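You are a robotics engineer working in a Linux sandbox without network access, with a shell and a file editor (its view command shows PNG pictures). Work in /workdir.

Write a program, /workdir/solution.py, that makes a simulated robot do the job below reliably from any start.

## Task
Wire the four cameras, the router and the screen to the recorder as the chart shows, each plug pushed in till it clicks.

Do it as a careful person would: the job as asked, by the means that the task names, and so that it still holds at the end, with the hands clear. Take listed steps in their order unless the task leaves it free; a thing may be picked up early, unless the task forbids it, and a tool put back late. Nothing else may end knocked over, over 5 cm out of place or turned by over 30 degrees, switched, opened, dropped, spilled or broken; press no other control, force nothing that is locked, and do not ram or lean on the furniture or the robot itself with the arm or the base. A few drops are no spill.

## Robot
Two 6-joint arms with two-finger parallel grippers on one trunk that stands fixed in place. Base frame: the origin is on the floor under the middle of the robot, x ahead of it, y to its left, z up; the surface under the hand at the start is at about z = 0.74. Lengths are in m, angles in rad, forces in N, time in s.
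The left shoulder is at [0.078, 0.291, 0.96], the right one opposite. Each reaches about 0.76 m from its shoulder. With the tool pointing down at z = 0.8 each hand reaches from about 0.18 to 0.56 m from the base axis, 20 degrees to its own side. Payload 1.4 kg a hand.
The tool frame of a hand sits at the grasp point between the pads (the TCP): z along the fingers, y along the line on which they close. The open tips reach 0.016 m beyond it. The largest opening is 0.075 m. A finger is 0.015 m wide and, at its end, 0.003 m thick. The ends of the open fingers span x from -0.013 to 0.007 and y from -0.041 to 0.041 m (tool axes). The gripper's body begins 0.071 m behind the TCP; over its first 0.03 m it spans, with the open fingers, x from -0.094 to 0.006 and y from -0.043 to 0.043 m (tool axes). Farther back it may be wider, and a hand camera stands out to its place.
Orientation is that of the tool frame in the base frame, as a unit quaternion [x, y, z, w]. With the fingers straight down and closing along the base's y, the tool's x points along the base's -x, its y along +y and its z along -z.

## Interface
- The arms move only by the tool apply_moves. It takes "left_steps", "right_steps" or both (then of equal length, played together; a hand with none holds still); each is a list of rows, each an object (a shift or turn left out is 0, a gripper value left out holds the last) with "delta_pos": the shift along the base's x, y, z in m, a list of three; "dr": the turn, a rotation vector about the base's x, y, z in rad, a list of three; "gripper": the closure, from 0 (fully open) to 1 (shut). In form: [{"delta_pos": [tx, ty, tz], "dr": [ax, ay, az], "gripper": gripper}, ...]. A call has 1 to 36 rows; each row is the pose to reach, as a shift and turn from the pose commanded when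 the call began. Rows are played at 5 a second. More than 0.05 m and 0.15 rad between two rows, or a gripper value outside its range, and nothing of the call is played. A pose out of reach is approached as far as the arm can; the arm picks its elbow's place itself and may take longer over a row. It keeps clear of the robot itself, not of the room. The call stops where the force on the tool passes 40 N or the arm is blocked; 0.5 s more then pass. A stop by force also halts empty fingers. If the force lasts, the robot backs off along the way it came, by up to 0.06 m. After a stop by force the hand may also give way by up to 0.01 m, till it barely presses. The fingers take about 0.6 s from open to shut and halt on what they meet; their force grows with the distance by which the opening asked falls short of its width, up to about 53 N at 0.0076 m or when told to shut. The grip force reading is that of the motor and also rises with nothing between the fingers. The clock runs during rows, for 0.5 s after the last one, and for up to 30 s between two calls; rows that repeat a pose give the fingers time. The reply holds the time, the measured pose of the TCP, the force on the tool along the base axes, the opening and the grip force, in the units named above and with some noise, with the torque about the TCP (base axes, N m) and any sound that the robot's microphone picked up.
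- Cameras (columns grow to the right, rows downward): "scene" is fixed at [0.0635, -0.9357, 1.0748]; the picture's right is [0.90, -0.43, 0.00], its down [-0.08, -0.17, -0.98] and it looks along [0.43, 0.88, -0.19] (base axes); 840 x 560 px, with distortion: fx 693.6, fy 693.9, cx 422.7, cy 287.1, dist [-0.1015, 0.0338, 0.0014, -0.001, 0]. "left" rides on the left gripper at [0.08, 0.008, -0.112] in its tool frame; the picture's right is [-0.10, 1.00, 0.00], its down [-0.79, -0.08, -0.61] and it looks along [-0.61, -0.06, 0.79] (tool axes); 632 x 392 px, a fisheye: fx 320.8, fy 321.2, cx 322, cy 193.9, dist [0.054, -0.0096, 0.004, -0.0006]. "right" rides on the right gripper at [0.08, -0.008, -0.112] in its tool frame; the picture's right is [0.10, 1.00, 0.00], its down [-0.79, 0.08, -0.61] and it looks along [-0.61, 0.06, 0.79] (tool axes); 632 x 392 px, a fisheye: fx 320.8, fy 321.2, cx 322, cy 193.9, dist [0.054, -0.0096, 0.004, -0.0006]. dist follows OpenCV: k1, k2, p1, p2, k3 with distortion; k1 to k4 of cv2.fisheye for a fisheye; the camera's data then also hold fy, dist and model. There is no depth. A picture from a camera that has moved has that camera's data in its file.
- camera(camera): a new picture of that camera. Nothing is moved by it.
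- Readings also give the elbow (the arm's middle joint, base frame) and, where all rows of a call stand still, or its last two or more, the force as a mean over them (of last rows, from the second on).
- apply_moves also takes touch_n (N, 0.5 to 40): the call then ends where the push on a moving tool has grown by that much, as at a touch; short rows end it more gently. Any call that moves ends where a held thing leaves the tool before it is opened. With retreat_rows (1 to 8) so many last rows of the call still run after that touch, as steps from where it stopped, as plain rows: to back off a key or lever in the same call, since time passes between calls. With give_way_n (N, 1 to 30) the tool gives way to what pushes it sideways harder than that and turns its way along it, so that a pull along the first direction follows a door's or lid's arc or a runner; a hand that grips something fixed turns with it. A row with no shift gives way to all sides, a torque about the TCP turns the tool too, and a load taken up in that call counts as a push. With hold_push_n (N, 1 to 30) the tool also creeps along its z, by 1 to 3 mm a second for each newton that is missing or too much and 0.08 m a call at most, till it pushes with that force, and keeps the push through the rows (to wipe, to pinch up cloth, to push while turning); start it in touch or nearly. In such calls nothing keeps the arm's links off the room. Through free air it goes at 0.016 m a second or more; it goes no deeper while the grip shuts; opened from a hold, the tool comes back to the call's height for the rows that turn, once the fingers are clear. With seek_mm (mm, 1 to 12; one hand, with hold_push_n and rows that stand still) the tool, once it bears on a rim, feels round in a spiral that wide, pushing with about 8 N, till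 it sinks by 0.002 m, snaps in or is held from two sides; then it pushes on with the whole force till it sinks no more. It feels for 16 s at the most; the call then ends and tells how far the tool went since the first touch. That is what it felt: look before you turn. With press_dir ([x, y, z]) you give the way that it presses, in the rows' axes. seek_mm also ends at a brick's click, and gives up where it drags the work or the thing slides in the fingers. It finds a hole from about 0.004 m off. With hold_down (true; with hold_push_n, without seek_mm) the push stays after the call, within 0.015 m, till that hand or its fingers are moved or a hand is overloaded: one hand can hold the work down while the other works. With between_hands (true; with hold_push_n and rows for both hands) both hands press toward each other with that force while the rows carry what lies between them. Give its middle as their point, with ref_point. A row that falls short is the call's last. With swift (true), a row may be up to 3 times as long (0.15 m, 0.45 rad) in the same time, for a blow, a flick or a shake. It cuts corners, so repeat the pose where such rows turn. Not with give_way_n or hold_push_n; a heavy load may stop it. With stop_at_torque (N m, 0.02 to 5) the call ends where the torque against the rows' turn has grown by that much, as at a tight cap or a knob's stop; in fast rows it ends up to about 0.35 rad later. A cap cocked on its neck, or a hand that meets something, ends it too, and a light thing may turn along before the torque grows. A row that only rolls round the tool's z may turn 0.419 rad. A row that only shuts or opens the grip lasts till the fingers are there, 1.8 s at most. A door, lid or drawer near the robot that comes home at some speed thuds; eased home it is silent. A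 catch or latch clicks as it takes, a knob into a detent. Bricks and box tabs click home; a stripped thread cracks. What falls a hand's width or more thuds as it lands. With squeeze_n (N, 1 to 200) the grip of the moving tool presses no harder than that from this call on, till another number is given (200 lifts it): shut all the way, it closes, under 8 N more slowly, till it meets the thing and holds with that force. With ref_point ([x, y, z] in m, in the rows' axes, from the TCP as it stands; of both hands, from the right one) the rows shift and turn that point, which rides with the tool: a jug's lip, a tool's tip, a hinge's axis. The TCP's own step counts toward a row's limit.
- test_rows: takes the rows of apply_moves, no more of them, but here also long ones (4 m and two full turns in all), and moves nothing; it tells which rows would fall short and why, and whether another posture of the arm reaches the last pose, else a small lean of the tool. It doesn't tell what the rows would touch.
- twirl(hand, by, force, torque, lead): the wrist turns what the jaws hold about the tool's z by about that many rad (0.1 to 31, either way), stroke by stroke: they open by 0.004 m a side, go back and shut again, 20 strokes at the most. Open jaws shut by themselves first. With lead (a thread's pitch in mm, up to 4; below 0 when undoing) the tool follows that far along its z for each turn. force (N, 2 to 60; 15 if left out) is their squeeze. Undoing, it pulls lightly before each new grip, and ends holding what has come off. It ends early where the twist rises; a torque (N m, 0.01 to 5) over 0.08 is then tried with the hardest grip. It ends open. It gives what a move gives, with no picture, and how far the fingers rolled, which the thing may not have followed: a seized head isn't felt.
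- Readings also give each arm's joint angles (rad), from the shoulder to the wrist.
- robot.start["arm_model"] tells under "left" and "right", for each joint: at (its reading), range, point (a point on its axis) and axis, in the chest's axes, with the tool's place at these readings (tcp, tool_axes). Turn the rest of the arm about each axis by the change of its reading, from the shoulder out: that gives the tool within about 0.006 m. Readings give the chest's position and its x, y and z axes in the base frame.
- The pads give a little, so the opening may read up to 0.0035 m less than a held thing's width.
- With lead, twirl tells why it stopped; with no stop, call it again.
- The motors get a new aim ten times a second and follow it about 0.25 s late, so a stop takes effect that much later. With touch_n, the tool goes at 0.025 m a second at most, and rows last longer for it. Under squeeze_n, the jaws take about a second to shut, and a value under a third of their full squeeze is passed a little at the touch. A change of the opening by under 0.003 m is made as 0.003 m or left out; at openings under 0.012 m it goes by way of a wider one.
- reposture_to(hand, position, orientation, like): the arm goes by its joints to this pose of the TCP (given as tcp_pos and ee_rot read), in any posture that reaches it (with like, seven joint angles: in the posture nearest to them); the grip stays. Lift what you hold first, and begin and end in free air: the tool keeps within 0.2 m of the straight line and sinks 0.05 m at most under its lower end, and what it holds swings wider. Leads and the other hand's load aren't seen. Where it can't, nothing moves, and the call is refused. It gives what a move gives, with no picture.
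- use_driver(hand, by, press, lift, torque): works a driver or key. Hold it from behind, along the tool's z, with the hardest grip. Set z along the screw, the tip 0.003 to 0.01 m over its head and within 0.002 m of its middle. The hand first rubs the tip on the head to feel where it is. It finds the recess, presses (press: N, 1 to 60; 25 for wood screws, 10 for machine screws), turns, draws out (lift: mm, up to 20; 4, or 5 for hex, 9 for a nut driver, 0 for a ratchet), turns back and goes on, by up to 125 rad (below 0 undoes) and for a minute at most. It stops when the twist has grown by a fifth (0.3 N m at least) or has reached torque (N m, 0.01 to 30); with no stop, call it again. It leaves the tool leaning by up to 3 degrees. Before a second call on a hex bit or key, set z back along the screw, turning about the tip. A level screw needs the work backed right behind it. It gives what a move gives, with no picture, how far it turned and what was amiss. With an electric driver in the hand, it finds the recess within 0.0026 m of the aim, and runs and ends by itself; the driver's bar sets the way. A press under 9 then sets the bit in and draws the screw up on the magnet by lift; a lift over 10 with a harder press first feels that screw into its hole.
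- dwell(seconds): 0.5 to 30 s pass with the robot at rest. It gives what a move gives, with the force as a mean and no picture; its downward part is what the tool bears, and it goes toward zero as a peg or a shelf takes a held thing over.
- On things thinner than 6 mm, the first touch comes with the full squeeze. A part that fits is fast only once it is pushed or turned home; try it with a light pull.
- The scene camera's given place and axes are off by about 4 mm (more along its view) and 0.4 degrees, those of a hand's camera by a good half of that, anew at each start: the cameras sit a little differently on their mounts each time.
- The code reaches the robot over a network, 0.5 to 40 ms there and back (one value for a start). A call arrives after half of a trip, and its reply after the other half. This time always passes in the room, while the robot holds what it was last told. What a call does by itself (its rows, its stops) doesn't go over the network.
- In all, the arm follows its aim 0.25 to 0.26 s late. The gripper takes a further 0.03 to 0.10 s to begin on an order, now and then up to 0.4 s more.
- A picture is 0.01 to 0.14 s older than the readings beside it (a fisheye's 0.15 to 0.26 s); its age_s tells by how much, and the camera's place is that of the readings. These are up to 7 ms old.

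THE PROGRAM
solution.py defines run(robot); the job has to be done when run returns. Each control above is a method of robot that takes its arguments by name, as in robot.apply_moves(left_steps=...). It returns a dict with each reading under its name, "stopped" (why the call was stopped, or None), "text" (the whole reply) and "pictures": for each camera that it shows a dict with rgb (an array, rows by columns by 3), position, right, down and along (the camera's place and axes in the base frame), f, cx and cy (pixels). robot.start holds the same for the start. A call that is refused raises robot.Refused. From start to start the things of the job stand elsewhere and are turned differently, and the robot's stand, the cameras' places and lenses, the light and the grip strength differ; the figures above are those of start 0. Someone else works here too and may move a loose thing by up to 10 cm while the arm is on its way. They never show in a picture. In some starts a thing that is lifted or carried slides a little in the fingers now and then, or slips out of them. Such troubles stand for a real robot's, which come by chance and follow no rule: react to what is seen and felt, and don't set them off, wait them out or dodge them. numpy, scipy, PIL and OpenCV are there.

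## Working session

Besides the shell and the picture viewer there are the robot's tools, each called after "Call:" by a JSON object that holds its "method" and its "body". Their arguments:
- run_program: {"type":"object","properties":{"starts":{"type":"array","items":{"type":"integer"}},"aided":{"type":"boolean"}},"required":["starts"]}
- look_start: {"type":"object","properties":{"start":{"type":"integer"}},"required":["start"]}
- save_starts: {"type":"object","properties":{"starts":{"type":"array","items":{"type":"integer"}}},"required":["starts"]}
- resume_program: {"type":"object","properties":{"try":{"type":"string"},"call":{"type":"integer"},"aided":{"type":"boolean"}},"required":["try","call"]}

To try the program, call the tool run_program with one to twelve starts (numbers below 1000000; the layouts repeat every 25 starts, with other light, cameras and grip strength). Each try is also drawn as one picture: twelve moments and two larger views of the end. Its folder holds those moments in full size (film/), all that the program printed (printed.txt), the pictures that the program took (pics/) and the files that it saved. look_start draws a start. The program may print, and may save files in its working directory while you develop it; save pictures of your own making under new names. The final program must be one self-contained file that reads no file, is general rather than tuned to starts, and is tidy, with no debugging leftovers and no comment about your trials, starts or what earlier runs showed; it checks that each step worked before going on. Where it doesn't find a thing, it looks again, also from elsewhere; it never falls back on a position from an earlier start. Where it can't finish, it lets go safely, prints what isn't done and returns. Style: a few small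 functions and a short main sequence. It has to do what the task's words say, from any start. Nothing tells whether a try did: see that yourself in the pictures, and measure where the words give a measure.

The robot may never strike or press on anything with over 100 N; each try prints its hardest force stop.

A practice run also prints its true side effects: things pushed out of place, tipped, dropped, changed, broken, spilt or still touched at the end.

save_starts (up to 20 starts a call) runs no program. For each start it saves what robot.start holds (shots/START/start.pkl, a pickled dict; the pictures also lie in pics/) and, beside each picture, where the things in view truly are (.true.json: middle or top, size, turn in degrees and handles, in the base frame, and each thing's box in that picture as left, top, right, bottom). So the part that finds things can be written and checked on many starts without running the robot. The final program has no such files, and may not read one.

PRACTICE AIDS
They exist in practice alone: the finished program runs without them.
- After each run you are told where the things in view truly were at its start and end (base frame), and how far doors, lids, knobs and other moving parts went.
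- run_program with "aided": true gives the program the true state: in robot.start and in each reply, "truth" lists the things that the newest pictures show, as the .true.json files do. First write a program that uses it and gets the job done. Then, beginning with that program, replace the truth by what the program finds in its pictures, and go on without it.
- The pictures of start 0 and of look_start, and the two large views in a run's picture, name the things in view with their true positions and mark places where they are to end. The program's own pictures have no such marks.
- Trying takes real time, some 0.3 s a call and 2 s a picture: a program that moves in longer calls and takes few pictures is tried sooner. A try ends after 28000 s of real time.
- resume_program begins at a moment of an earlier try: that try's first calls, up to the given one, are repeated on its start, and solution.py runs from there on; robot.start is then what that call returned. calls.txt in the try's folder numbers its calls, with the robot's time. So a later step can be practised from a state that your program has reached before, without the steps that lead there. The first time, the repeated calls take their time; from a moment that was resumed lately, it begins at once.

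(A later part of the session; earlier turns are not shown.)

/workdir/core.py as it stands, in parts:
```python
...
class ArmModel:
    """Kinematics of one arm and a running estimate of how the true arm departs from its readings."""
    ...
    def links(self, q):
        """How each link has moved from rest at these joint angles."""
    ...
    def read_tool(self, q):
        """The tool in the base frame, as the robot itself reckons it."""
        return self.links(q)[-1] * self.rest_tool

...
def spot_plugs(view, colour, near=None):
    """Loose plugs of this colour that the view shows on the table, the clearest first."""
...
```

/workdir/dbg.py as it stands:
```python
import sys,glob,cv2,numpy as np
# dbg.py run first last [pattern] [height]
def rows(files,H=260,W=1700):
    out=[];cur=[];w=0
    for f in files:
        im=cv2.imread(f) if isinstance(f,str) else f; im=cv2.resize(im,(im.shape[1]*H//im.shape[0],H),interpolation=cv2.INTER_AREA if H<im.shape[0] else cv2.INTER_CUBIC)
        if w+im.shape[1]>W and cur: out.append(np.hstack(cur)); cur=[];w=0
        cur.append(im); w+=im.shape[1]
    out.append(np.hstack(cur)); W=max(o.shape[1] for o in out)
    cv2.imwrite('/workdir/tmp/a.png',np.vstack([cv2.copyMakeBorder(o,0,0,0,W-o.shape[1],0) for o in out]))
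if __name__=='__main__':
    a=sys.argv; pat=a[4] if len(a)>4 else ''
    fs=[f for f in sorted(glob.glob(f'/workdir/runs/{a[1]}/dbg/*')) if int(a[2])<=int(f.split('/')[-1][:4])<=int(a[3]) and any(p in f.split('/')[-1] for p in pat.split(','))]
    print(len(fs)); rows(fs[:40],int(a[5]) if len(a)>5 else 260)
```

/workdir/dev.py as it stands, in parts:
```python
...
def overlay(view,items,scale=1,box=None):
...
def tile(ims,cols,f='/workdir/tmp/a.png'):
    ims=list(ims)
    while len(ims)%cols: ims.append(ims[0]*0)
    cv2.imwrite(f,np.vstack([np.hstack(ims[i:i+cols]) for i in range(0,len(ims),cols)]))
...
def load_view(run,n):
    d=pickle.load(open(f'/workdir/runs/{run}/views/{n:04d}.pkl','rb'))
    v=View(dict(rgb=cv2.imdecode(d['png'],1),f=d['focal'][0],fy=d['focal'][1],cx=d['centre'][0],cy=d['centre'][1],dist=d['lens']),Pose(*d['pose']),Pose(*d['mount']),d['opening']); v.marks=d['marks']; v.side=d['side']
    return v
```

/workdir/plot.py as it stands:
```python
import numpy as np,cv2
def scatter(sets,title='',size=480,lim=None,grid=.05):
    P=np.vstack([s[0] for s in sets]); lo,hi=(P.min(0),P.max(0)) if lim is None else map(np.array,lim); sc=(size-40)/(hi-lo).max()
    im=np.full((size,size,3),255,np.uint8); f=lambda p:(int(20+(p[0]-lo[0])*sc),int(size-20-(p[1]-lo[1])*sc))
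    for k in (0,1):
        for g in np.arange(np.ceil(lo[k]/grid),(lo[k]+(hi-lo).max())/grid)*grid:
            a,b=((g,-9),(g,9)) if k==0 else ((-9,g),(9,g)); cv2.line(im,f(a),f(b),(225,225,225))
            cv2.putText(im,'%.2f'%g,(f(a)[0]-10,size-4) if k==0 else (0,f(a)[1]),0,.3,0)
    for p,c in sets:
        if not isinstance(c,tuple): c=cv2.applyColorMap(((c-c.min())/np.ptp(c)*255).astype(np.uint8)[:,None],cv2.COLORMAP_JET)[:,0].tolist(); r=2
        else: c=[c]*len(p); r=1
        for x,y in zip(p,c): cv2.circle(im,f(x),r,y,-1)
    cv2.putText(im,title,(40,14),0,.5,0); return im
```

View /workdir/tmp/a.png

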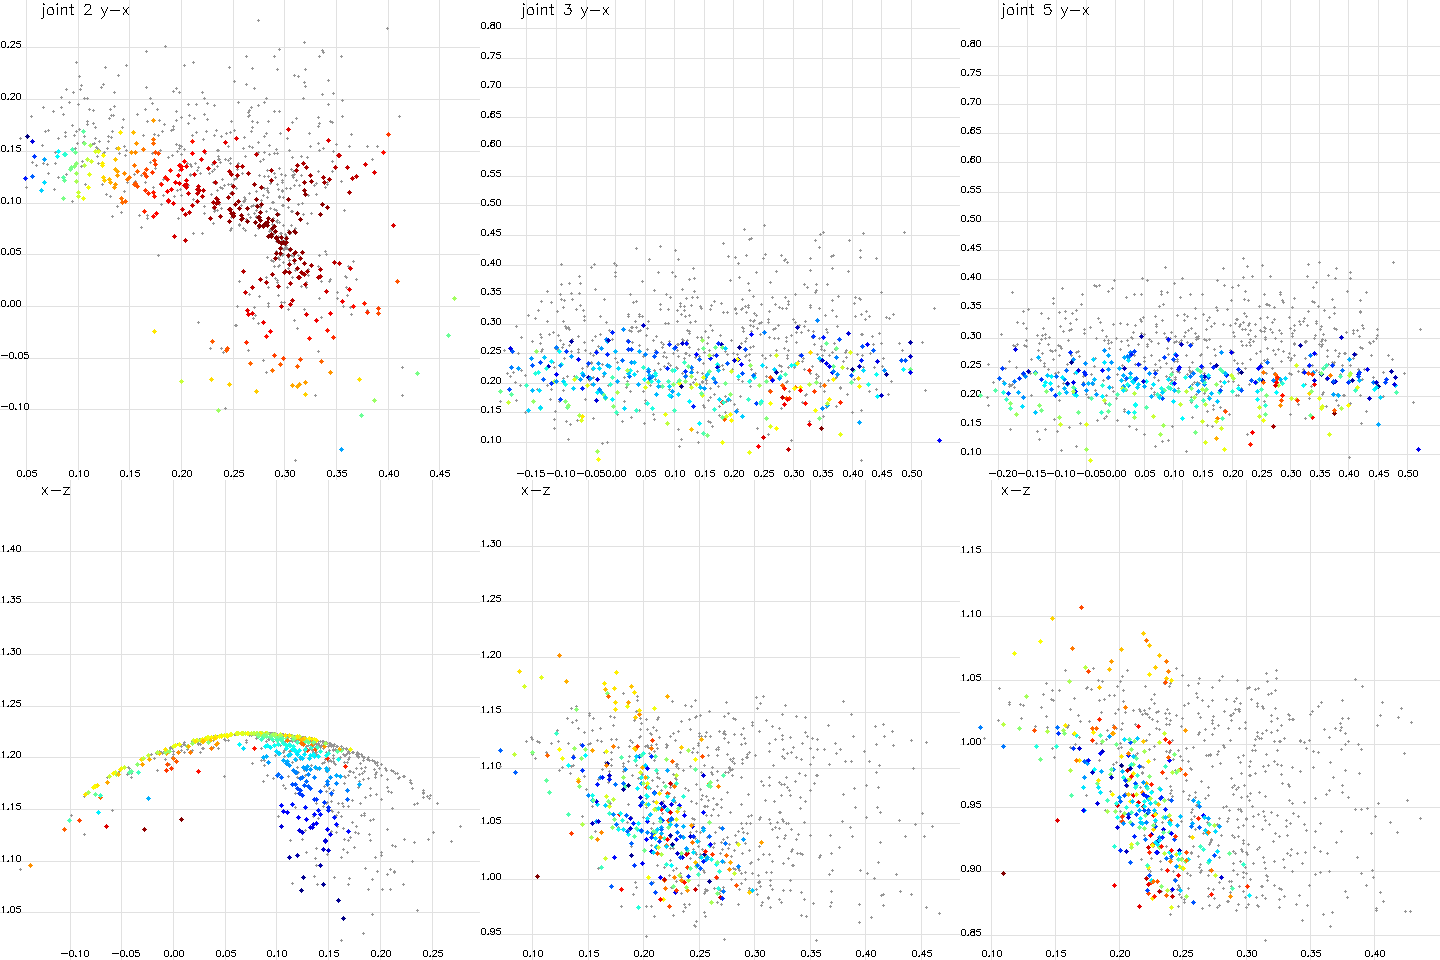

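View /workdir/runs/014_start9/film.png

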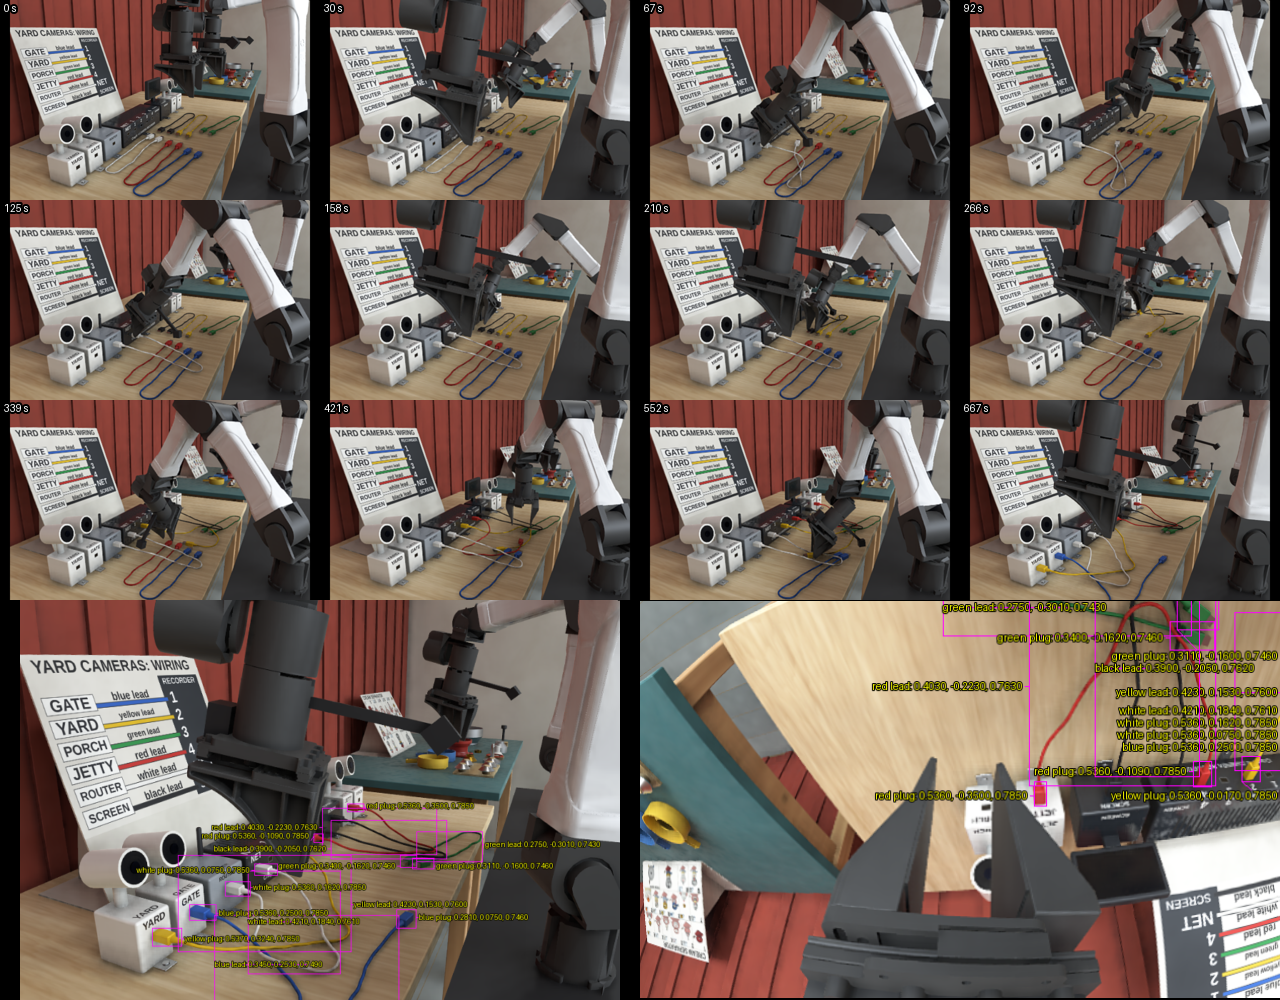

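```bash
cd /workdir && python3 - <<'E'
from dev import *
from plot import *
out,start=pickle.load(open('runs/015_start9/body.pkl','rb')); data=pickle.load(open('tmp/body.pkl','rb'))
M={s:ArmModel(start,s) for s in ('left','right')}
A=[];B=[]
for p in ((.08,0,-.112),(0,0,-.1),(-.08,0,-.085)):
    H=[];F=[]
    for side,qs,k,_,_ in data:
        m=M[side]; sg=(1,1 if side=='left' else -1,1)
        q=qs[k-1] if k else qs[-1]
        (H if k else F).append(m.read_tool(q)(p)*sg)
    H=np.array(H);F=np.array(F)
    A.append(scatter([(F[:,[1,0]],(150,150,150)),(H[:,[1,0]],H[:,2])],f'{p} y-x')); B.append(scatter([(F[:,[0,2]],(150,150,150)),(H[:,[0,2]],H[:,1])],'x-z'))
tile(A+B,3)
E
```

```text
(no output)
```

View /workdir/tmp/a.png

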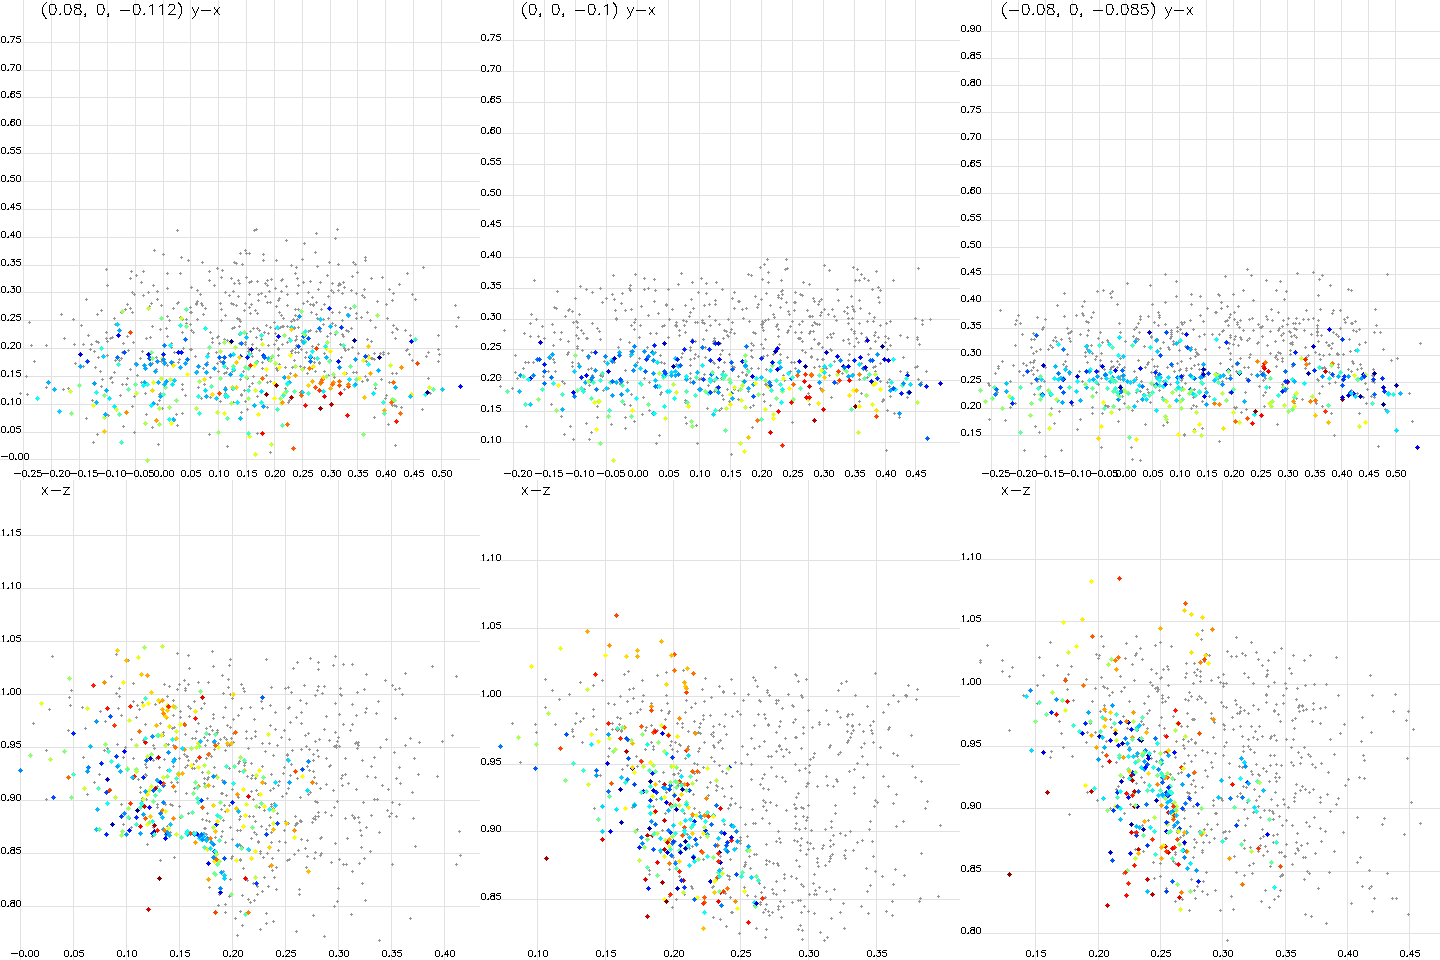

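```bash
cd /workdir && cat > t18.py <<'E'
from dev import *
from plot import *
out,start=pickle.load(open('runs/015_start9/body.pkl','rb')); data=pickle.load(open('tmp/body.pkl','rb'))
M={s:ArmModel(start,s) for s in ('left','right')}
H=[];F=[]
for side,qs,k,d,a in data:
    m=M[side]
    if k:
        step=np.linalg.norm(m.read_tool(qs[k]).p-m.read_tool(qs[k-1]).p); q=qs[k]+(qs[k-1]-qs[k])*min(2,max(d/step,.5)); H.append((side,q))
    else: F.append((side,qs[-1]))
def pts(S,p): return np.array([M[s].read_tool(q)(np.array(p)*(1,1 if s=='left' else -1,1))*(1,1 if s=='left' else -1,1) for s,q in S])
if __name__=='__main__':
    c=pts(H,(.08,.008,-.112)); d=np.hypot(np.maximum(c[:,0]-.16,0),np.maximum(c[:,2]-.835,0)); H2=[h for h,x in zip(H,d) if x>.045]; print(len(H),len(H2))
    A=[];B=[]
    for p in ((.08,.008,-.112),(0,0,.016),(-.08,0,-.085)):
        h,f=pts(H2,p),pts(F,p)
        A.append(scatter([(f[:,[1,0]],(150,150,150)),(h[:,[1,0]],h[:,2])],f'{p} y-x')); B.append(scatter([(f[:,[0,2]],(150,150,150)),(h[:,[0,2]],h[:,1])],'x-z'))
    tile(A+B,3)
E
python3 t18.py
```

```text
330 251
```

View /workdir/tmp/a.png

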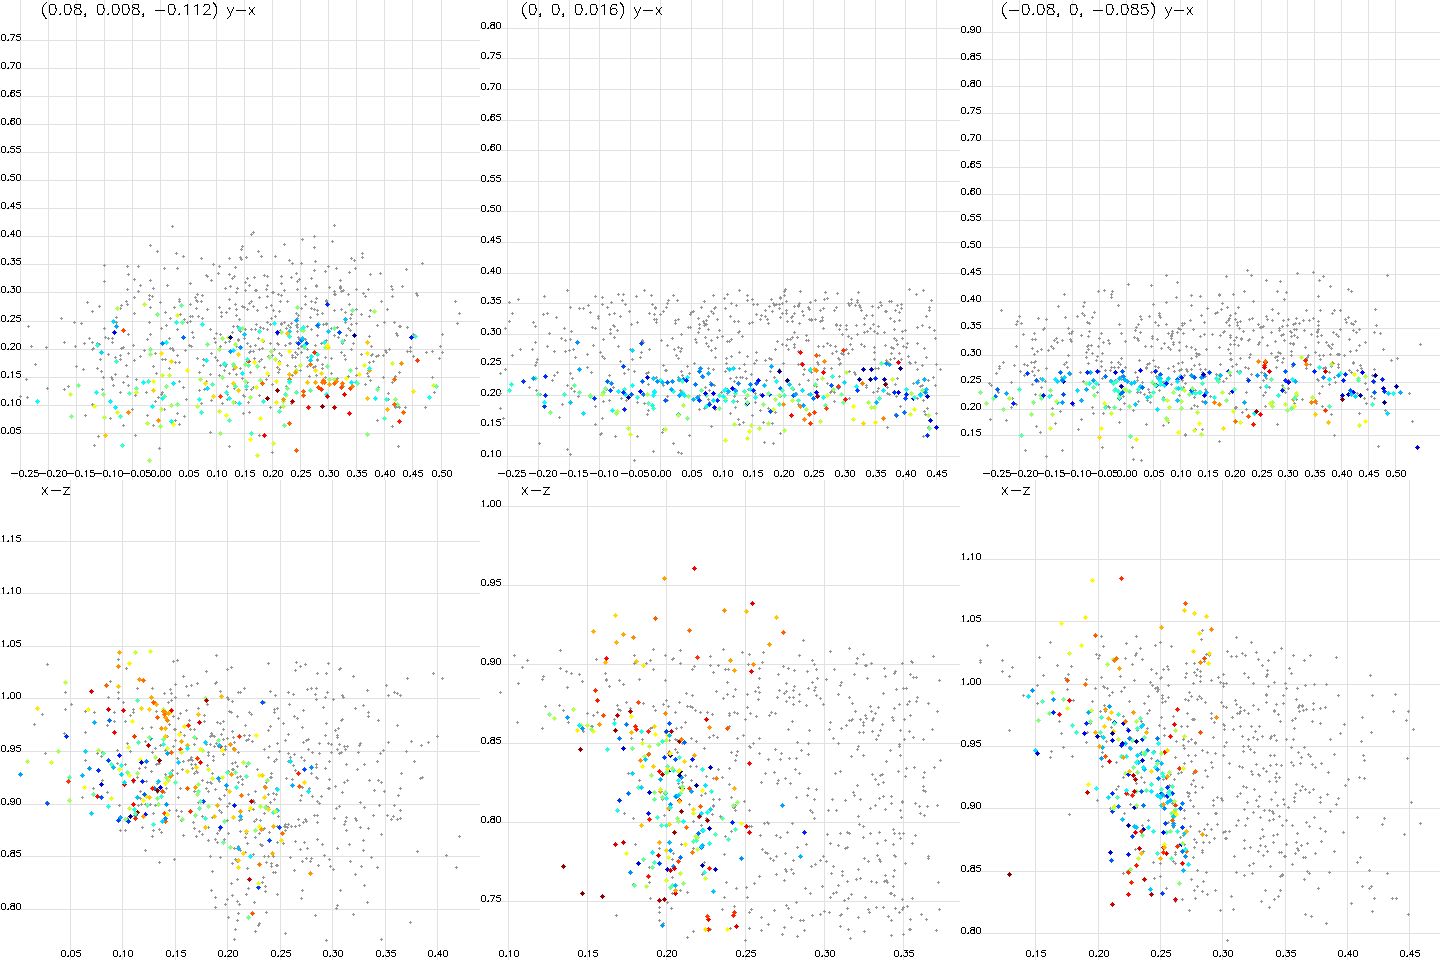

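```bash
cd /workdir && cat > t19.py <<'E'
from t18 import *
from scipy.optimize import least_squares
np.set_printoptions(precision=3)
def prep(S):
    R=[];P=[];E=[];Sh=[];Wr=[]
    for s,q in S:
        m=M[s]; T=m.read_tool(q); g=np.diag([1,1 if s=='left' else -1,1]); L=m.links(q)
        R.append(g@T.R@g); P.append(g@T.p); E.append(g@L[2](m.points[2])); Sh.append(g@L[1](m.points[1]))
    return list(map(np.array,(R,P,Sh,E)))
h,f=prep(H),prep(F)
def seg(p,a,b):
    t=np.clip(((p-a)*(b-a)).sum(-1)/((b-a)**2).sum(-1),0,1); return np.linalg.norm(p-a-t[...,None]*(b-a),axis=-1)
def dist(x,D,detail=False):
    R,P,Sh,E=D; X,Z,Y,Rc,Ru,cx,cy,cz,rc,rt,rb,zc,rw=x
    pts=np.array([(cx,cy,cz),(0,.04,.012),(0,-.04,.012),(0,.04,-.08),(0,-.04,-.08),(-.08,.04,-.08),(-.08,-.04,-.08),(-.045,0,-.18)]); r=np.array([rc,rt,rt,rb,rb,rb,rb,rw])
    p=np.einsum('nij,kj->nki',R,pts)+P[:,None]
    e=np.stack([p[...,0]-X,abs(p[...,1])-Y,p[...,2]-Z],-1); box=np.linalg.norm(np.maximum(e,0),axis=-1)+np.minimum(e.max(-1),0)
    col=seg(p,np.array([.06,.3,.8]),np.array([.06,.3,zc]))-Rc; up=seg(p,Sh[:,None],E[:,None])-Ru
    d=np.stack([box,col,up],-1)-r[:,None]
    return d if detail else d.min((1,2))
x0=np.array([.15,.83,.4,.05,.04,.08,.008,-.112,.035,.03,.04,.96,.05])
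res=lambda x:np.r_[dist(x,h),3*np.minimum(dist(x,f),0),(x-x0)*.15]
x=least_squares(res,x0,loss='soft_l1',f_scale=.004).x; print(x)
dh,df=dist(x,h),dist(x,f); print(np.percentile(dh,[0,5,25,50,75,95,98,100]),np.sort(df)[:12])
d=dist(x,h,True).reshape(len(dh),-1); import collections; print(sorted(collections.Counter(map(lambda k:divmod(int(k),3),d.argmin(1))).items()))
for i in np.argsort(-dh)[:14]: print(H[i][0],H[i][1],h[1][i],'%.3f'%dh[i],divmod(int(d[i].argmin()),3))
E
python3 t19.py
```

```text
[ 0.184  0.881  0.45   0.025  0.07   0.08   0.007 -0.121 -0.004 -0.016 -0.004  1.485  0.043]
[-0.017 -0.005 -0.002  0.001  0.005  0.015  0.02   0.024] [-0.011 -0.011 -0.007 -0.006 -0.006 -0.004 -0.004 -0.003 -0.003 -0.002 -0.002 -0.002]
[((0, 0), 57), ((0, 2), 26), ((1, 0), 44), ((1, 2), 1), ((2, 0), 99), ((3, 0), 24), ((3, 2), 8), ((4, 0), 50), ((4, 2), 5), ((5, 0), 2), ((6, 0), 8), ((7, 0), 1), ((7, 1), 1), ((7, 2), 4)]
left [1.275 0.308 2.072 0.476 2.01  1.619] [ 0.201 -0.057  0.843] 0.024 (3, 0)
left [-0.744 -0.019  2.524  0.599  1.714  1.366] [0.227 0.428 0.817] 0.023 (1, 0)
right [1.161 0.183 2.278 0.442 1.88  0.845] [0.196 0.035 0.825] 0.021 (4, 0)
left [1.234 0.214 2.219 0.638 2.05  1.43 ] [0.192 0.037 0.83 ] 0.021 (1, 0)
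left [1.222 0.643 1.594 1.009 1.891 0.13 ] [ 0.22  -0.004  0.839] 0.021 (2, 0)
left [ 1.35   0.749  1.4    0.447  1.848 -0.073] [ 0.222 -0.198  0.848] 0.021 (2, 0)
left [-0.15  -0.232  2.411  1.395  1.884  1.891] [0.162 0.327 0.898] 0.020 (1, 2)
left [ 0.957 -0.239  2.669  0.349  1.757  1.057] [0.187 0.109 0.834] 0.019 (1, 0)
left [1.227 0.846 1.249 1.213 1.833 0.423] [ 0.213 -0.05   0.835] 0.018 (2, 0)
left [1.168 0.148 2.314 0.347 1.958 0.361] [0.221 0.046 0.834] 0.018 (4, 0)
left [ 0.142 -0.281  2.696  0.756  1.463 -1.862] [0.222 0.301 0.826] 0.017 (2, 0)
left [ 1.131 -0.007  2.447  0.19   1.715 -0.194] [0.217 0.042 0.847] 0.016 (2, 0)
left [1.214 0.369 1.939 0.85  1.954 0.673] [0.199 0.033 0.848] 0.016 (2, 0)
right [1.229 0.857 1.212 1.196 1.791 0.649] [ 0.204 -0.072  0.832] 0.016 (2, 0)
```

```bash
cd /workdir && grep -n -e 'spot' -e 'not where' runs/014_start4/out.txt | awk -F'[][]' '$2>218 && $2<345 || /not where/' | cut -c1-150 | grep -v "\[\]" | head -30; ls runs/014_start4/views | sed 's/.pkl//' | awk '$1>218 && $1<345' | tr '\n' ' '
cat > vw.py <<'E'
from dev import *
from dbg import rows
# vw.py run colour n...
run,col=sys.argv[1:3]; ims=[]
for n in map(int,sys.argv[3:]):
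    v=load_view(run,n); r=[(c,s) for c in col.split(',') if c for s in spot_plugs(v,c)]
    im=overlay(v,[(c,s.pose,'%.2f'%s.quality) for c,s in r]); cv2.putText(im,f'{n} {v.side} m{v.marks}',(3,14),0,.5,(0,255,0),1); ims.append(im)
rows(ims,350 if len(ims)>2 else 500)
E
python3 vw.py 014_start4 red 221 223 243 245 255 257 301 303 323
```

```text
159:red lead to 4: the plug is not where it was seen
173:red lead to 4: the plug is not where it was seen
185:red lead to 4: the plug is not where it was seen
223:red lead to JETTY: the plug is not where it was seen
243:red lead to JETTY: the plug is not where it was seen
263:red lead to JETTY: the plug is not where it was seen
0221 0224 0226 0228 0230 0235 0237 0243 0246 0248 0250 0252 0255 0258 0260 0262 0264 0266 0268 0270 0272 0274 0277 0279 0281 0284 0286 0288 0293 0295 0301 0304 0306 0308 0310 0312 0314 0316 0318 0321 0324 0326 0328 0330 0332 0334 0336 0338 0341 0344 Traceback (most recent call last):
  File "/workdir/vw.py", line 6, in <module>
    v=load_view(run,n); r=[(c,s) for c in col.split(',') if c for s in spot_plugs(v,c)]
  File "/workdir/dev.py", line 47, in load_view
    d=pickle.load(open(f'/workdir/runs/{run}/views/{n:04d}.pkl','rb'))
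                  ~~~~^^^^^^^^^^^^^^^^^^^^^^^^^^^^^^^^^^^^^^^^^^^^^^^
FileNotFoundError: [Errno 2] No such file or directory: '/workdir/runs/014_start4/views/0223.pkl'
```

View /workdir/tmp/a.png

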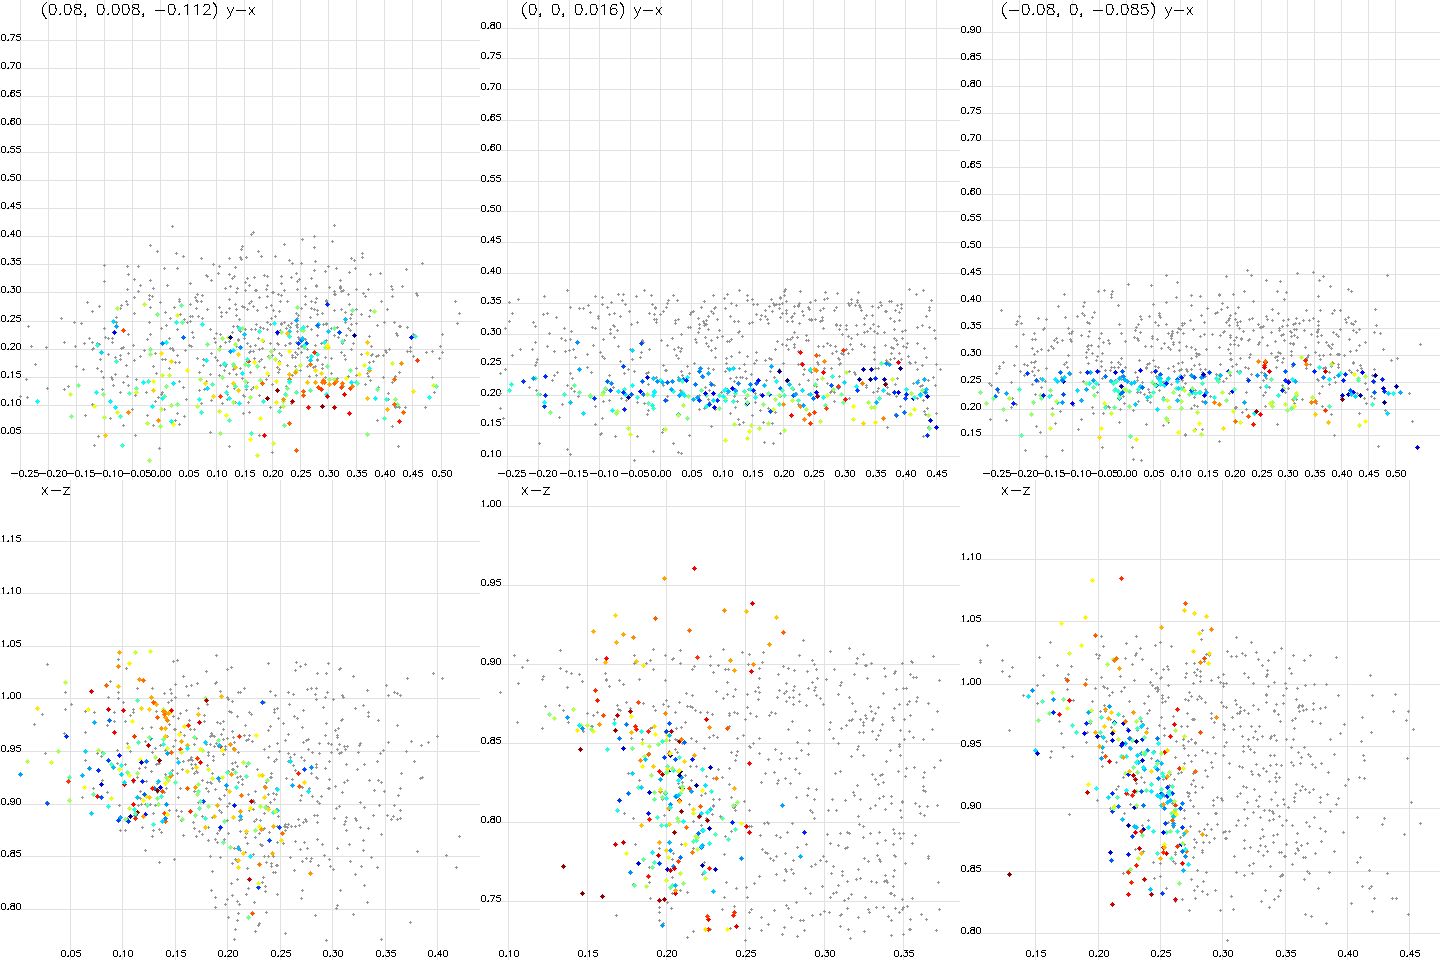

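```bash
cd /workdir && rm tmp/a.png; sed -n 150,186p runs/014_start4/out.txt | cut -c1-150; python3 vw.py 014_start4 red 221 224 243 246 255 304
```

```text
[ 217  351.3]    off [ -75. -307.  -36.  181. -227. -386.] [0.1, -1.7, 0.3] tcp [-212.    25.2   95.2]
[ 219  355.2]    off [ -77.  -80. -258.  282. -233. -322.] [-0.9, 0.9, -2.2] tcp [-210.6   35.2  212.2]
[ 219  355.2] laid [-205.1   36.9  198.2] ypr[16.2 14.4  0.5]
[ 219  355.2] ===== 6 ('red', '4') {} resume at 219
[ 220  358.0]    off [ -74.  -19. -279.  314. -204. -303.] [2.3, 0.7, 0.8] tcp [-228.8  -54.5  212.8]
[ 221  358.0] spot red marks 0 ['[-109.    66.9    6.5] -92 q0.84', '[-151.6   68.6    6.6] -90 q0.83']
[ 221  358.0] grasp left grip [-8.3  0.   8.7] tilt 0.76 rev False lean 0 open 0.034 leeway 0.92 room 0.022
[ 222  362.9]    off [ -11.  142. -392.  369. -101. -251.] [-3.1, 2.1, -1.8] tcp [-190.3 -305.8  296.2]
trace error spot_plugs TypeError('_() takes 3 positional arguments but 4 were given')
red lead to 4: the plug is not where it was seen
[ 226  372.5] spot red marks 11 ['[-164.9   54.7    6.3] -90 q0.95', '[-124.6   52.3    6.2] -92 q0.93']
[ 226  372.5] grasp left grip [-8.3  0.   8.7] tilt 0.76 rev False lean 0 open 0.034 leeway 0.94 room 0.036
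trace error spot_plugs TypeError('_() takes 3 positional arguments but 4 were given')
[ 228  378.0] grasp left grip [-8.3  0.   8.7] tilt 0.76 rev False lean 0 open 0.034 leeway 0.95 room 0.038
[ 230  382.4] refined [-125.4   51.9    6. ] ypr[-91.9   0.5  -0.8] 0.86 marks 6
[ 232  386.5] shut 0.015 53.5 pad [-1.1  0.   0.7] tilt 0.76 tipz -0.2
[ 237  393.1] measure 0.69 [ 0.1 -0.4 -0. ] [ 0.  -0.1 -0.7] pad [-1.3  0.4  0.7] tilt 0.76
[ 237  393.1] FAILED 4
[ 241  404.2] laid [-113.2   60.7   46.8] ypr[-0.3 -0.7 -0.4]
[ 243  407.0] spot red marks 15 ['[-174.3   47.4    6.2] -91 q0.94', '[-104.4   66.4    6.3] -59 q0.91']
[ 243  407.0] grasp right grip [-12.3   0.    8.7] tilt 0.76 rev False lean 0 open 0.037 leeway 0.38 room 0.043
[ 245  413.2]    off [-1181.  -678.    -2.   613.  -370. -1794.] [-3.4, 0.8, -3.1] tcp [-216.3 -321.6  323. ]
trace error spot_plugs TypeError('_() takes 3 positional arguments but 4 were given')
red lead to 4: the plug is not where it was seen
[ 247  414.1]    off [-1119.   185.  -941.   883.  -295.  -992.] [-2.9, 1.1, -2.2] tcp [-197.3 -331.2  325.5]
[ 248  414.1] spot red marks 0 []
[ 249  415.0]    off [-1615.   -52.  -685.   771.  -374. -1455.] [-5.0, 3.3, -5.9] tcp [-206.3 -341.2  325.4]
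[ 250  415.0] spot red marks 0 []
[ 251  415.9]    off [-1300.  -307.  -359.   774.  -328. -1165.] [-5.2, 0.9, -4.9] tcp [-206.9 -331.3  324.2]
[ 252  415.9] spot red marks 0 []
[ 253  416.8]    off [  11.  219. -544.  464. -105. -287.] [-3.4, 1.5, -3.0] tcp [-179.3 -305.4  313.2]
[ 255  420.6] spot red marks 5 ['[-174.6   46.5    6.4] -89 q0.87', '[-103.9   65.7    6.6] -58 q0.83']
[ 255  420.6] grasp right grip [-5.8  0.  10.5] tilt 0.50 rev False lean 0 open 0.028 leeway 0.20 room 0.029
[ 257  426.3]    off [-1179.  -662.   -13.   534.  -372. -2114.] [-1.7, 1.3, -2.2] tcp [-207.4 -327.4  324.3]
trace error spot_plugs TypeError('_() takes 3 positional arguments but 4 were given')
red lead to 4: the plug is not where it was seen
[ 258  426.3] ===== 7 ('red', 'JETTY') {} resume at 257
```

View /workdir/tmp/a.png

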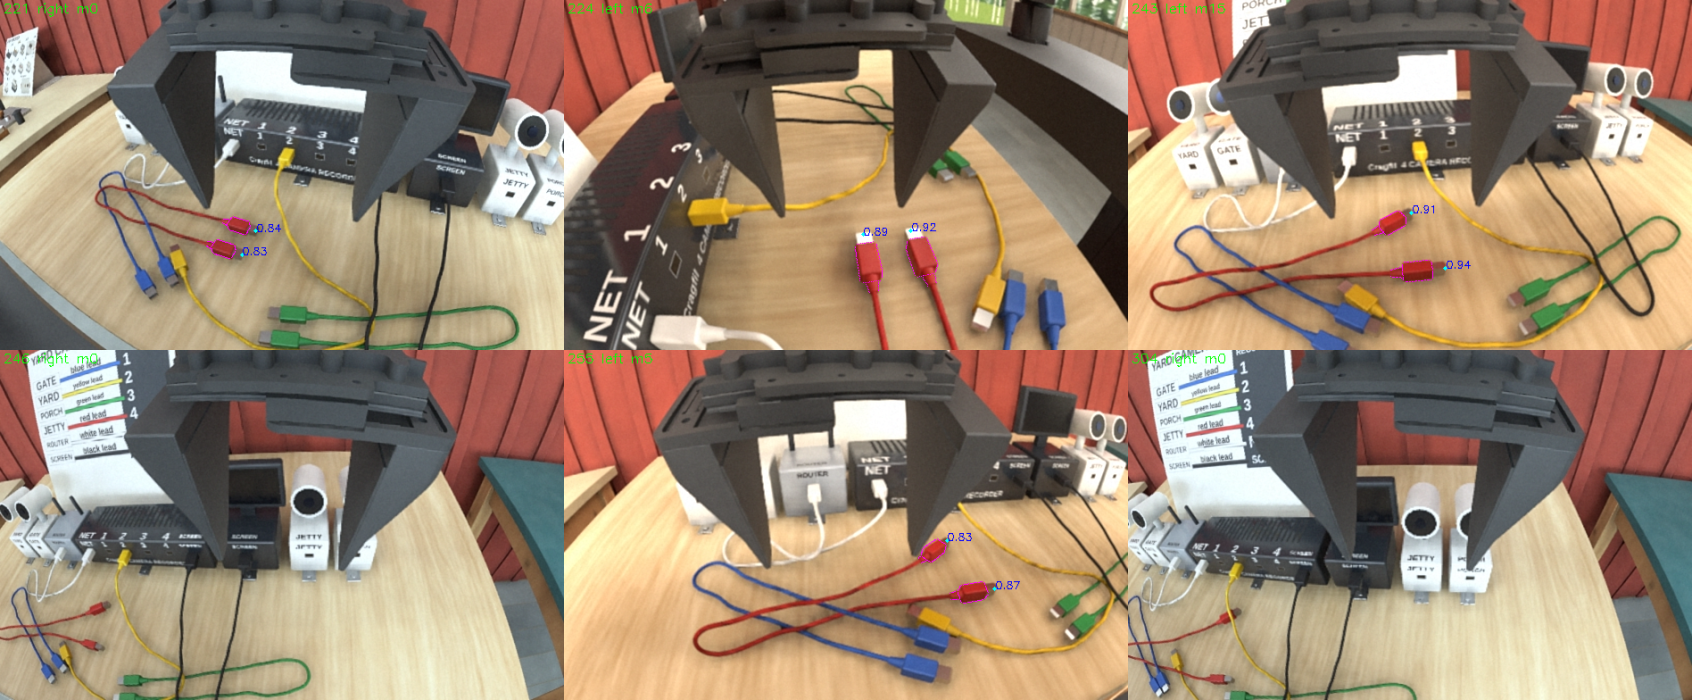

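```bash
cd /workdir && ls shots | tr '\n' ' '; ls shots/0 shots/0/pics; cat t16.py; python3 - <<'E'
import json,glob
for s in range(25):
    P={}
    for f in glob.glob(f'shots/{s}/pics/*.true.json'):
        d=json.load(open(f)); d=d if isinstance(d,list) else d.get('things',d)
        for t in d:
            if 'plug' in t['name'] or 'recorder' in t['name']: P[(t['name'],tuple(t.get('middle',t.get('top'))))]=1
    g=lambda c:sorted(round(p[0],3) for n,p in P if c in n)
    print(s,'rec',g('recorder'),'blue',g('blue'),'green',g('green'),'red',g('red'),'yel',g('yellow'))
E
```

```text
0 1 10 11 12 13 14 15 16 17 18 19 2 20 21 22 23 24 3 4 5 6 7 8 9 shots/0:
pics
start.pkl

shots/0/pics:
000_left.json
000_left.png
000_left.true.json
000_right.json
000_right.png
000_right.true.json
000_scene.json
000_scene.png
000_scene.true.json
from dev import *
cell=pickle.load(open('runs/013_start4/state_14.pkl','rb'))[0]; cell.views=[]
for a in cell.arms: a.model.sway=Pose()
v=load_view('013_start4',18)
for c,so in [s[:2] for s in STEPS]:
    S=spot_plugs(v,c); s=plug_for(so,c,S); t=time.time(); g=best_grasp(cell,s,c,so,0)
    print(c,so,show(s.pose),g.arm.side,g.grip(PAD)*1000,'tilt %.2f'%np.arcsin(g.grip.R[0,2]),g.grip.R[1,1]<0,g.lean,g.twist,'%.3f'%g.opening,can_plug_in(cell,g.arm,g.grip,c,so,.003),'%.1fs'%(time.time()-t))
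cell.views=[v]; t=time.time(); h=Held(g.arm,'green',g.grip.inverse()); print(show(next(places_to_lay(cell,h,'YARD',s.pose,S[:1]))),time.time()-t)Traceback (most recent call last):
  File "<stdin>", line 7, in <module>
TypeError: 'NoneType' object is not iterable
```

```bash
cd /workdir && python3 - <<'E'
import json,glob
for s in range(25):
    P={}
    for f in glob.glob(f'shots/{s}/pics/*.true.json'):
        d=json.load(open(f)); d=d if isinstance(d,list) else d.get('things',d)
        for t in d:
            p=t.get('middle') or t.get('top')
            if p and ('plug' in t['name'] or 'recorder'==t['name']): P[(t['name'],tuple(p))]=1
    g=lambda c:sorted(round(p[0]*1000) for n,p in P if c in n)
    print(s,'rec',[p[:2] for n,p in P if n=='recorder'],'b',g('blue'),'g',g('green'),'r',g('red'),'y',g('yellow'))
E
```

```text
0 rec [] b [] g [] r [] y []
1 rec [] b [] g [] r [] y []
2 rec [] b [] g [] r [] y []
3 rec [] b [] g [] r [] y []
4 rec [] b [] g [] r [] y []
5 rec [] b [] g [] r [] y []
6 rec [] b [] g [] r [] y []
7 rec [] b [] g [] r [] y []
8 rec [] b [] g [] r [] y []
9 rec [] b [] g [] r [] y []
10 rec [] b [] g [] r [] y []
11 rec [] b [] g [] r [] y []
12 rec [] b [] g [] r [] y []
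13 rec [] b [] g [] r [] y []
14 rec [] b [] g [] r [] y []
15 rec [] b [] g [] r [] y []
16 rec [] b [] g [] r [] y []
17 rec [] b [] g [] r [] y []
18 rec [] b [] g [] r [] y []
19 rec [] b [] g [] r [] y []
20 rec [] b [] g [] r [] y []
21 rec [] b [] g [] r [] y []
22 rec [] b [] g [] r [] y []
23 rec [] b [] g [] r [] y []
24 rec [] b [] g [] r [] y []
```

```bash
cd /workdir && python3 - <<'E'
import json,glob
d=json.load(open('shots/0/pics/000_scene.true.json')); print(str(d)[:700])
E
```

```text
{'time_s': 0.0, 'things': [{'name': 'blue lead', 'centre': [0.384, 0.187, 0.744], 'corners': [[0.332, 0.073, 0.747], [0.461, 0.267, 0.742], [0.432, 0.288, 0.742], [0.301, 0.09, 0.746]], 'top_z': 0.747, 'box': [274, 328, 336, 366]}, {'name': 'blue plug', 'centre': [0.29, 0.068, 0.746], 'size': [0.016, 0.013, 0.053], 'yaw': 152.0, 'tilt': 90, 'foot_top_z': [0.74, 0.753], 'box': [261, 364, 276, 380]}, {'name': 'blue plug', 'centre': [0.319, 0.052, 0.747], 'size': [0.016, 0.013, 0.053], 'yaw': 147.0, 'tilt': 89, 'foot_top_z': [0.74, 0.754], 'box': [282, 364, 298, 381]}, {'name': 'yellow lead', 'centre': [0.401, -0.243, 0.743], 'corners': [[0.387, -0.35, 0.742], [0.418, -0.351, 0.742], [0.423, -0
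```

```bash
cd /workdir && cat > lay.py <<'E'
import json,glob
def things(s):
    P={}
    for f in glob.glob(f'/workdir/shots/{s}/pics/*.true.json'):
        for t in json.load(open(f))['things']:
            if 'centre' in t: P[(t['name'],tuple(t['centre']))]=t
    return P
if __name__=='__main__':
  for s in range(25):
    P=things(s); g=lambda c:sorted((round(p[0]*1000),round(p[1]*1000)) for n,p in P if c+' plug' in n)
    print(s,'rec',[p[:2] for n,p in P if 'recorder' in n][:1],'b',g('blue')[:1],'g',g('green')[:1],'r',g('red')[:1],'y',g('yellow')[:1],'w',g('white')[-1:])
E
python3 lay.py
```

```text
0 rec [] b [(290, 68)] g [(288, -61)] r [(375, 3)] y [(384, -92)] w [(493, 36)]
1 rec [] b [(262, 26)] g [(292, -142)] r [(325, -40)] y [(328, -235)] w [(468, -16)]
2 rec [] b [(188, 23)] g [(203, -104)] r [(280, 33)] y [(290, -163)] w [(401, 91)]
3 rec [] b [(285, -97)] g [(296, -305)] r [(369, -125)] y [(384, -244)] w [(514, -89)]
4 rec [] b [(254, 35)] g [(245, -147)] r [(334, -36)] y [(332, -157)] w [(461, -23)]
5 rec [] b [(273, -24)] g [(288, -227)] r [(477, 53)] y [(384, -144)] w [(504, -43)]
6 rec [] b [(293, -94)] g [(272, -234)] r [(338, -162)] y [(384, -244)] w [(483, -131)]
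7 rec [] b [(327, 102)] g [(283, -145)] r [(349, 4)] y [(385, -67)] w [(502, 21)]
8 rec [] b [(260, -117)] g [(256, -229)] r [(338, -6)] y [(340, -285)] w [(456, -117)]
9 rec [] b [(304, 50)] g [(306, -151)] r [(384, 16)] y [(384, -93)] w [(511, -15)]
10 rec [] b [(266, 111)] g [(260, -81)] r [(341, 113)] y [(334, -94)] w [(400, -9)]
11 rec [] b [(268, 54)] g [(228, -77)] r [(315, -60)] y [(334, -144)] w [(432, -32)]
12 rec [] b [(270, 171)] g [(239, -101)] r [(326, 63)] y [(334, -44)] w [(459, 71)]
13 rec [] b [(296, 63)] g [(302, -146)] r [(377, -8)] y [(385, -99)] w [(505, 64)]
14 rec [] b [(304, -33)] g [(266, -131)] r [(383, -11)] y [(384, -144)] w [(507, 52)]
15 rec [] b [(278, -48)] g [(290, -232)] r [(387, 56)] y [(384, -145)] w [(481, -55)]
16 rec [] b [(302, -90)] g [(366, -184)] r [(373, -10)] y [(482, -274)] w [(438, -113)]
17 rec [] b [(264, -18)] g [(255, -183)] r [(345, -11)] y [(334, -176)] w [(464, -15)]
18 rec [] b [(292, 5)] g [(300, -116)] r [(370, 93)] y [(384, -94)] w [(471, -10)]
19 rec [] b [(311, -36)] g [(312, -161)] r [(395, -28)] y [(375, -277)] w [(519, -34)]
20 rec [] b [(211, -132)] g [(254, -195)] r [(333, -113)] y [(341, -257)] w [(464, -131)]
21 rec [] b [(300, -36)] g [(261, -124)] r [(377, 19)] y [(382, -179)] w [(501, 15)]
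22 rec [] b [(284, 90)] g [(303, -80)] r [(386, 101)] y [(384, -179)] w [(500, 24)]
23 rec [] b [(275, 66)] g [(330, -24)] r [(376, 98)] y [(383, -123)] w [(506, 88)]
24 rec [] b [(176, 5)] g [(213, -209)] r [(286, 56)] y [(284, -144)] w [(414, 43)]
```

```bash
cd /workdir && python3 - <<'E'
from dbg import *
from lay import things
rows([cv2.imread(f'shots/{s}/pics/000_right.png')[::-1,::-1][120:,:].copy() for s in (5,10,16,24,2,20)],240)
for s in (5,16): print(s,sorted((n[:3],round(p[0]*1000),round(p[1]*1000),t['yaw']) for (n,p),t in things(s).items() if 'plug' in n))
E
```

```text
5 [('blu', 273, -24, 155.0), ('blu', 309, -41, 155.0), ('gre', 288, -227, 16.0), ('gre', 326, -216, 16.0), ('red', 477, 53, -180.0), ('red', 517, 54, -180.0), ('whi', 467, -27, 157.0), ('whi', 504, -43, 157.0), ('yel', 384, -144, 0.0), ('yel', 424, -144, 0.0)]
16 [('blu', 302, -90, 148.0), ('blu', 336, -111, 148.0), ('gre', 366, -184, -8.0), ('gre', 405, -190, -8.0), ('red', 373, -10, -159.0), ('red', 410, 4, -159.0), ('whi', 403, -94, 152.0), ('whi', 438, -113, 152.0), ('yel', 482, -274, -2.0), ('yel', 522, -275, -2.0)]
```

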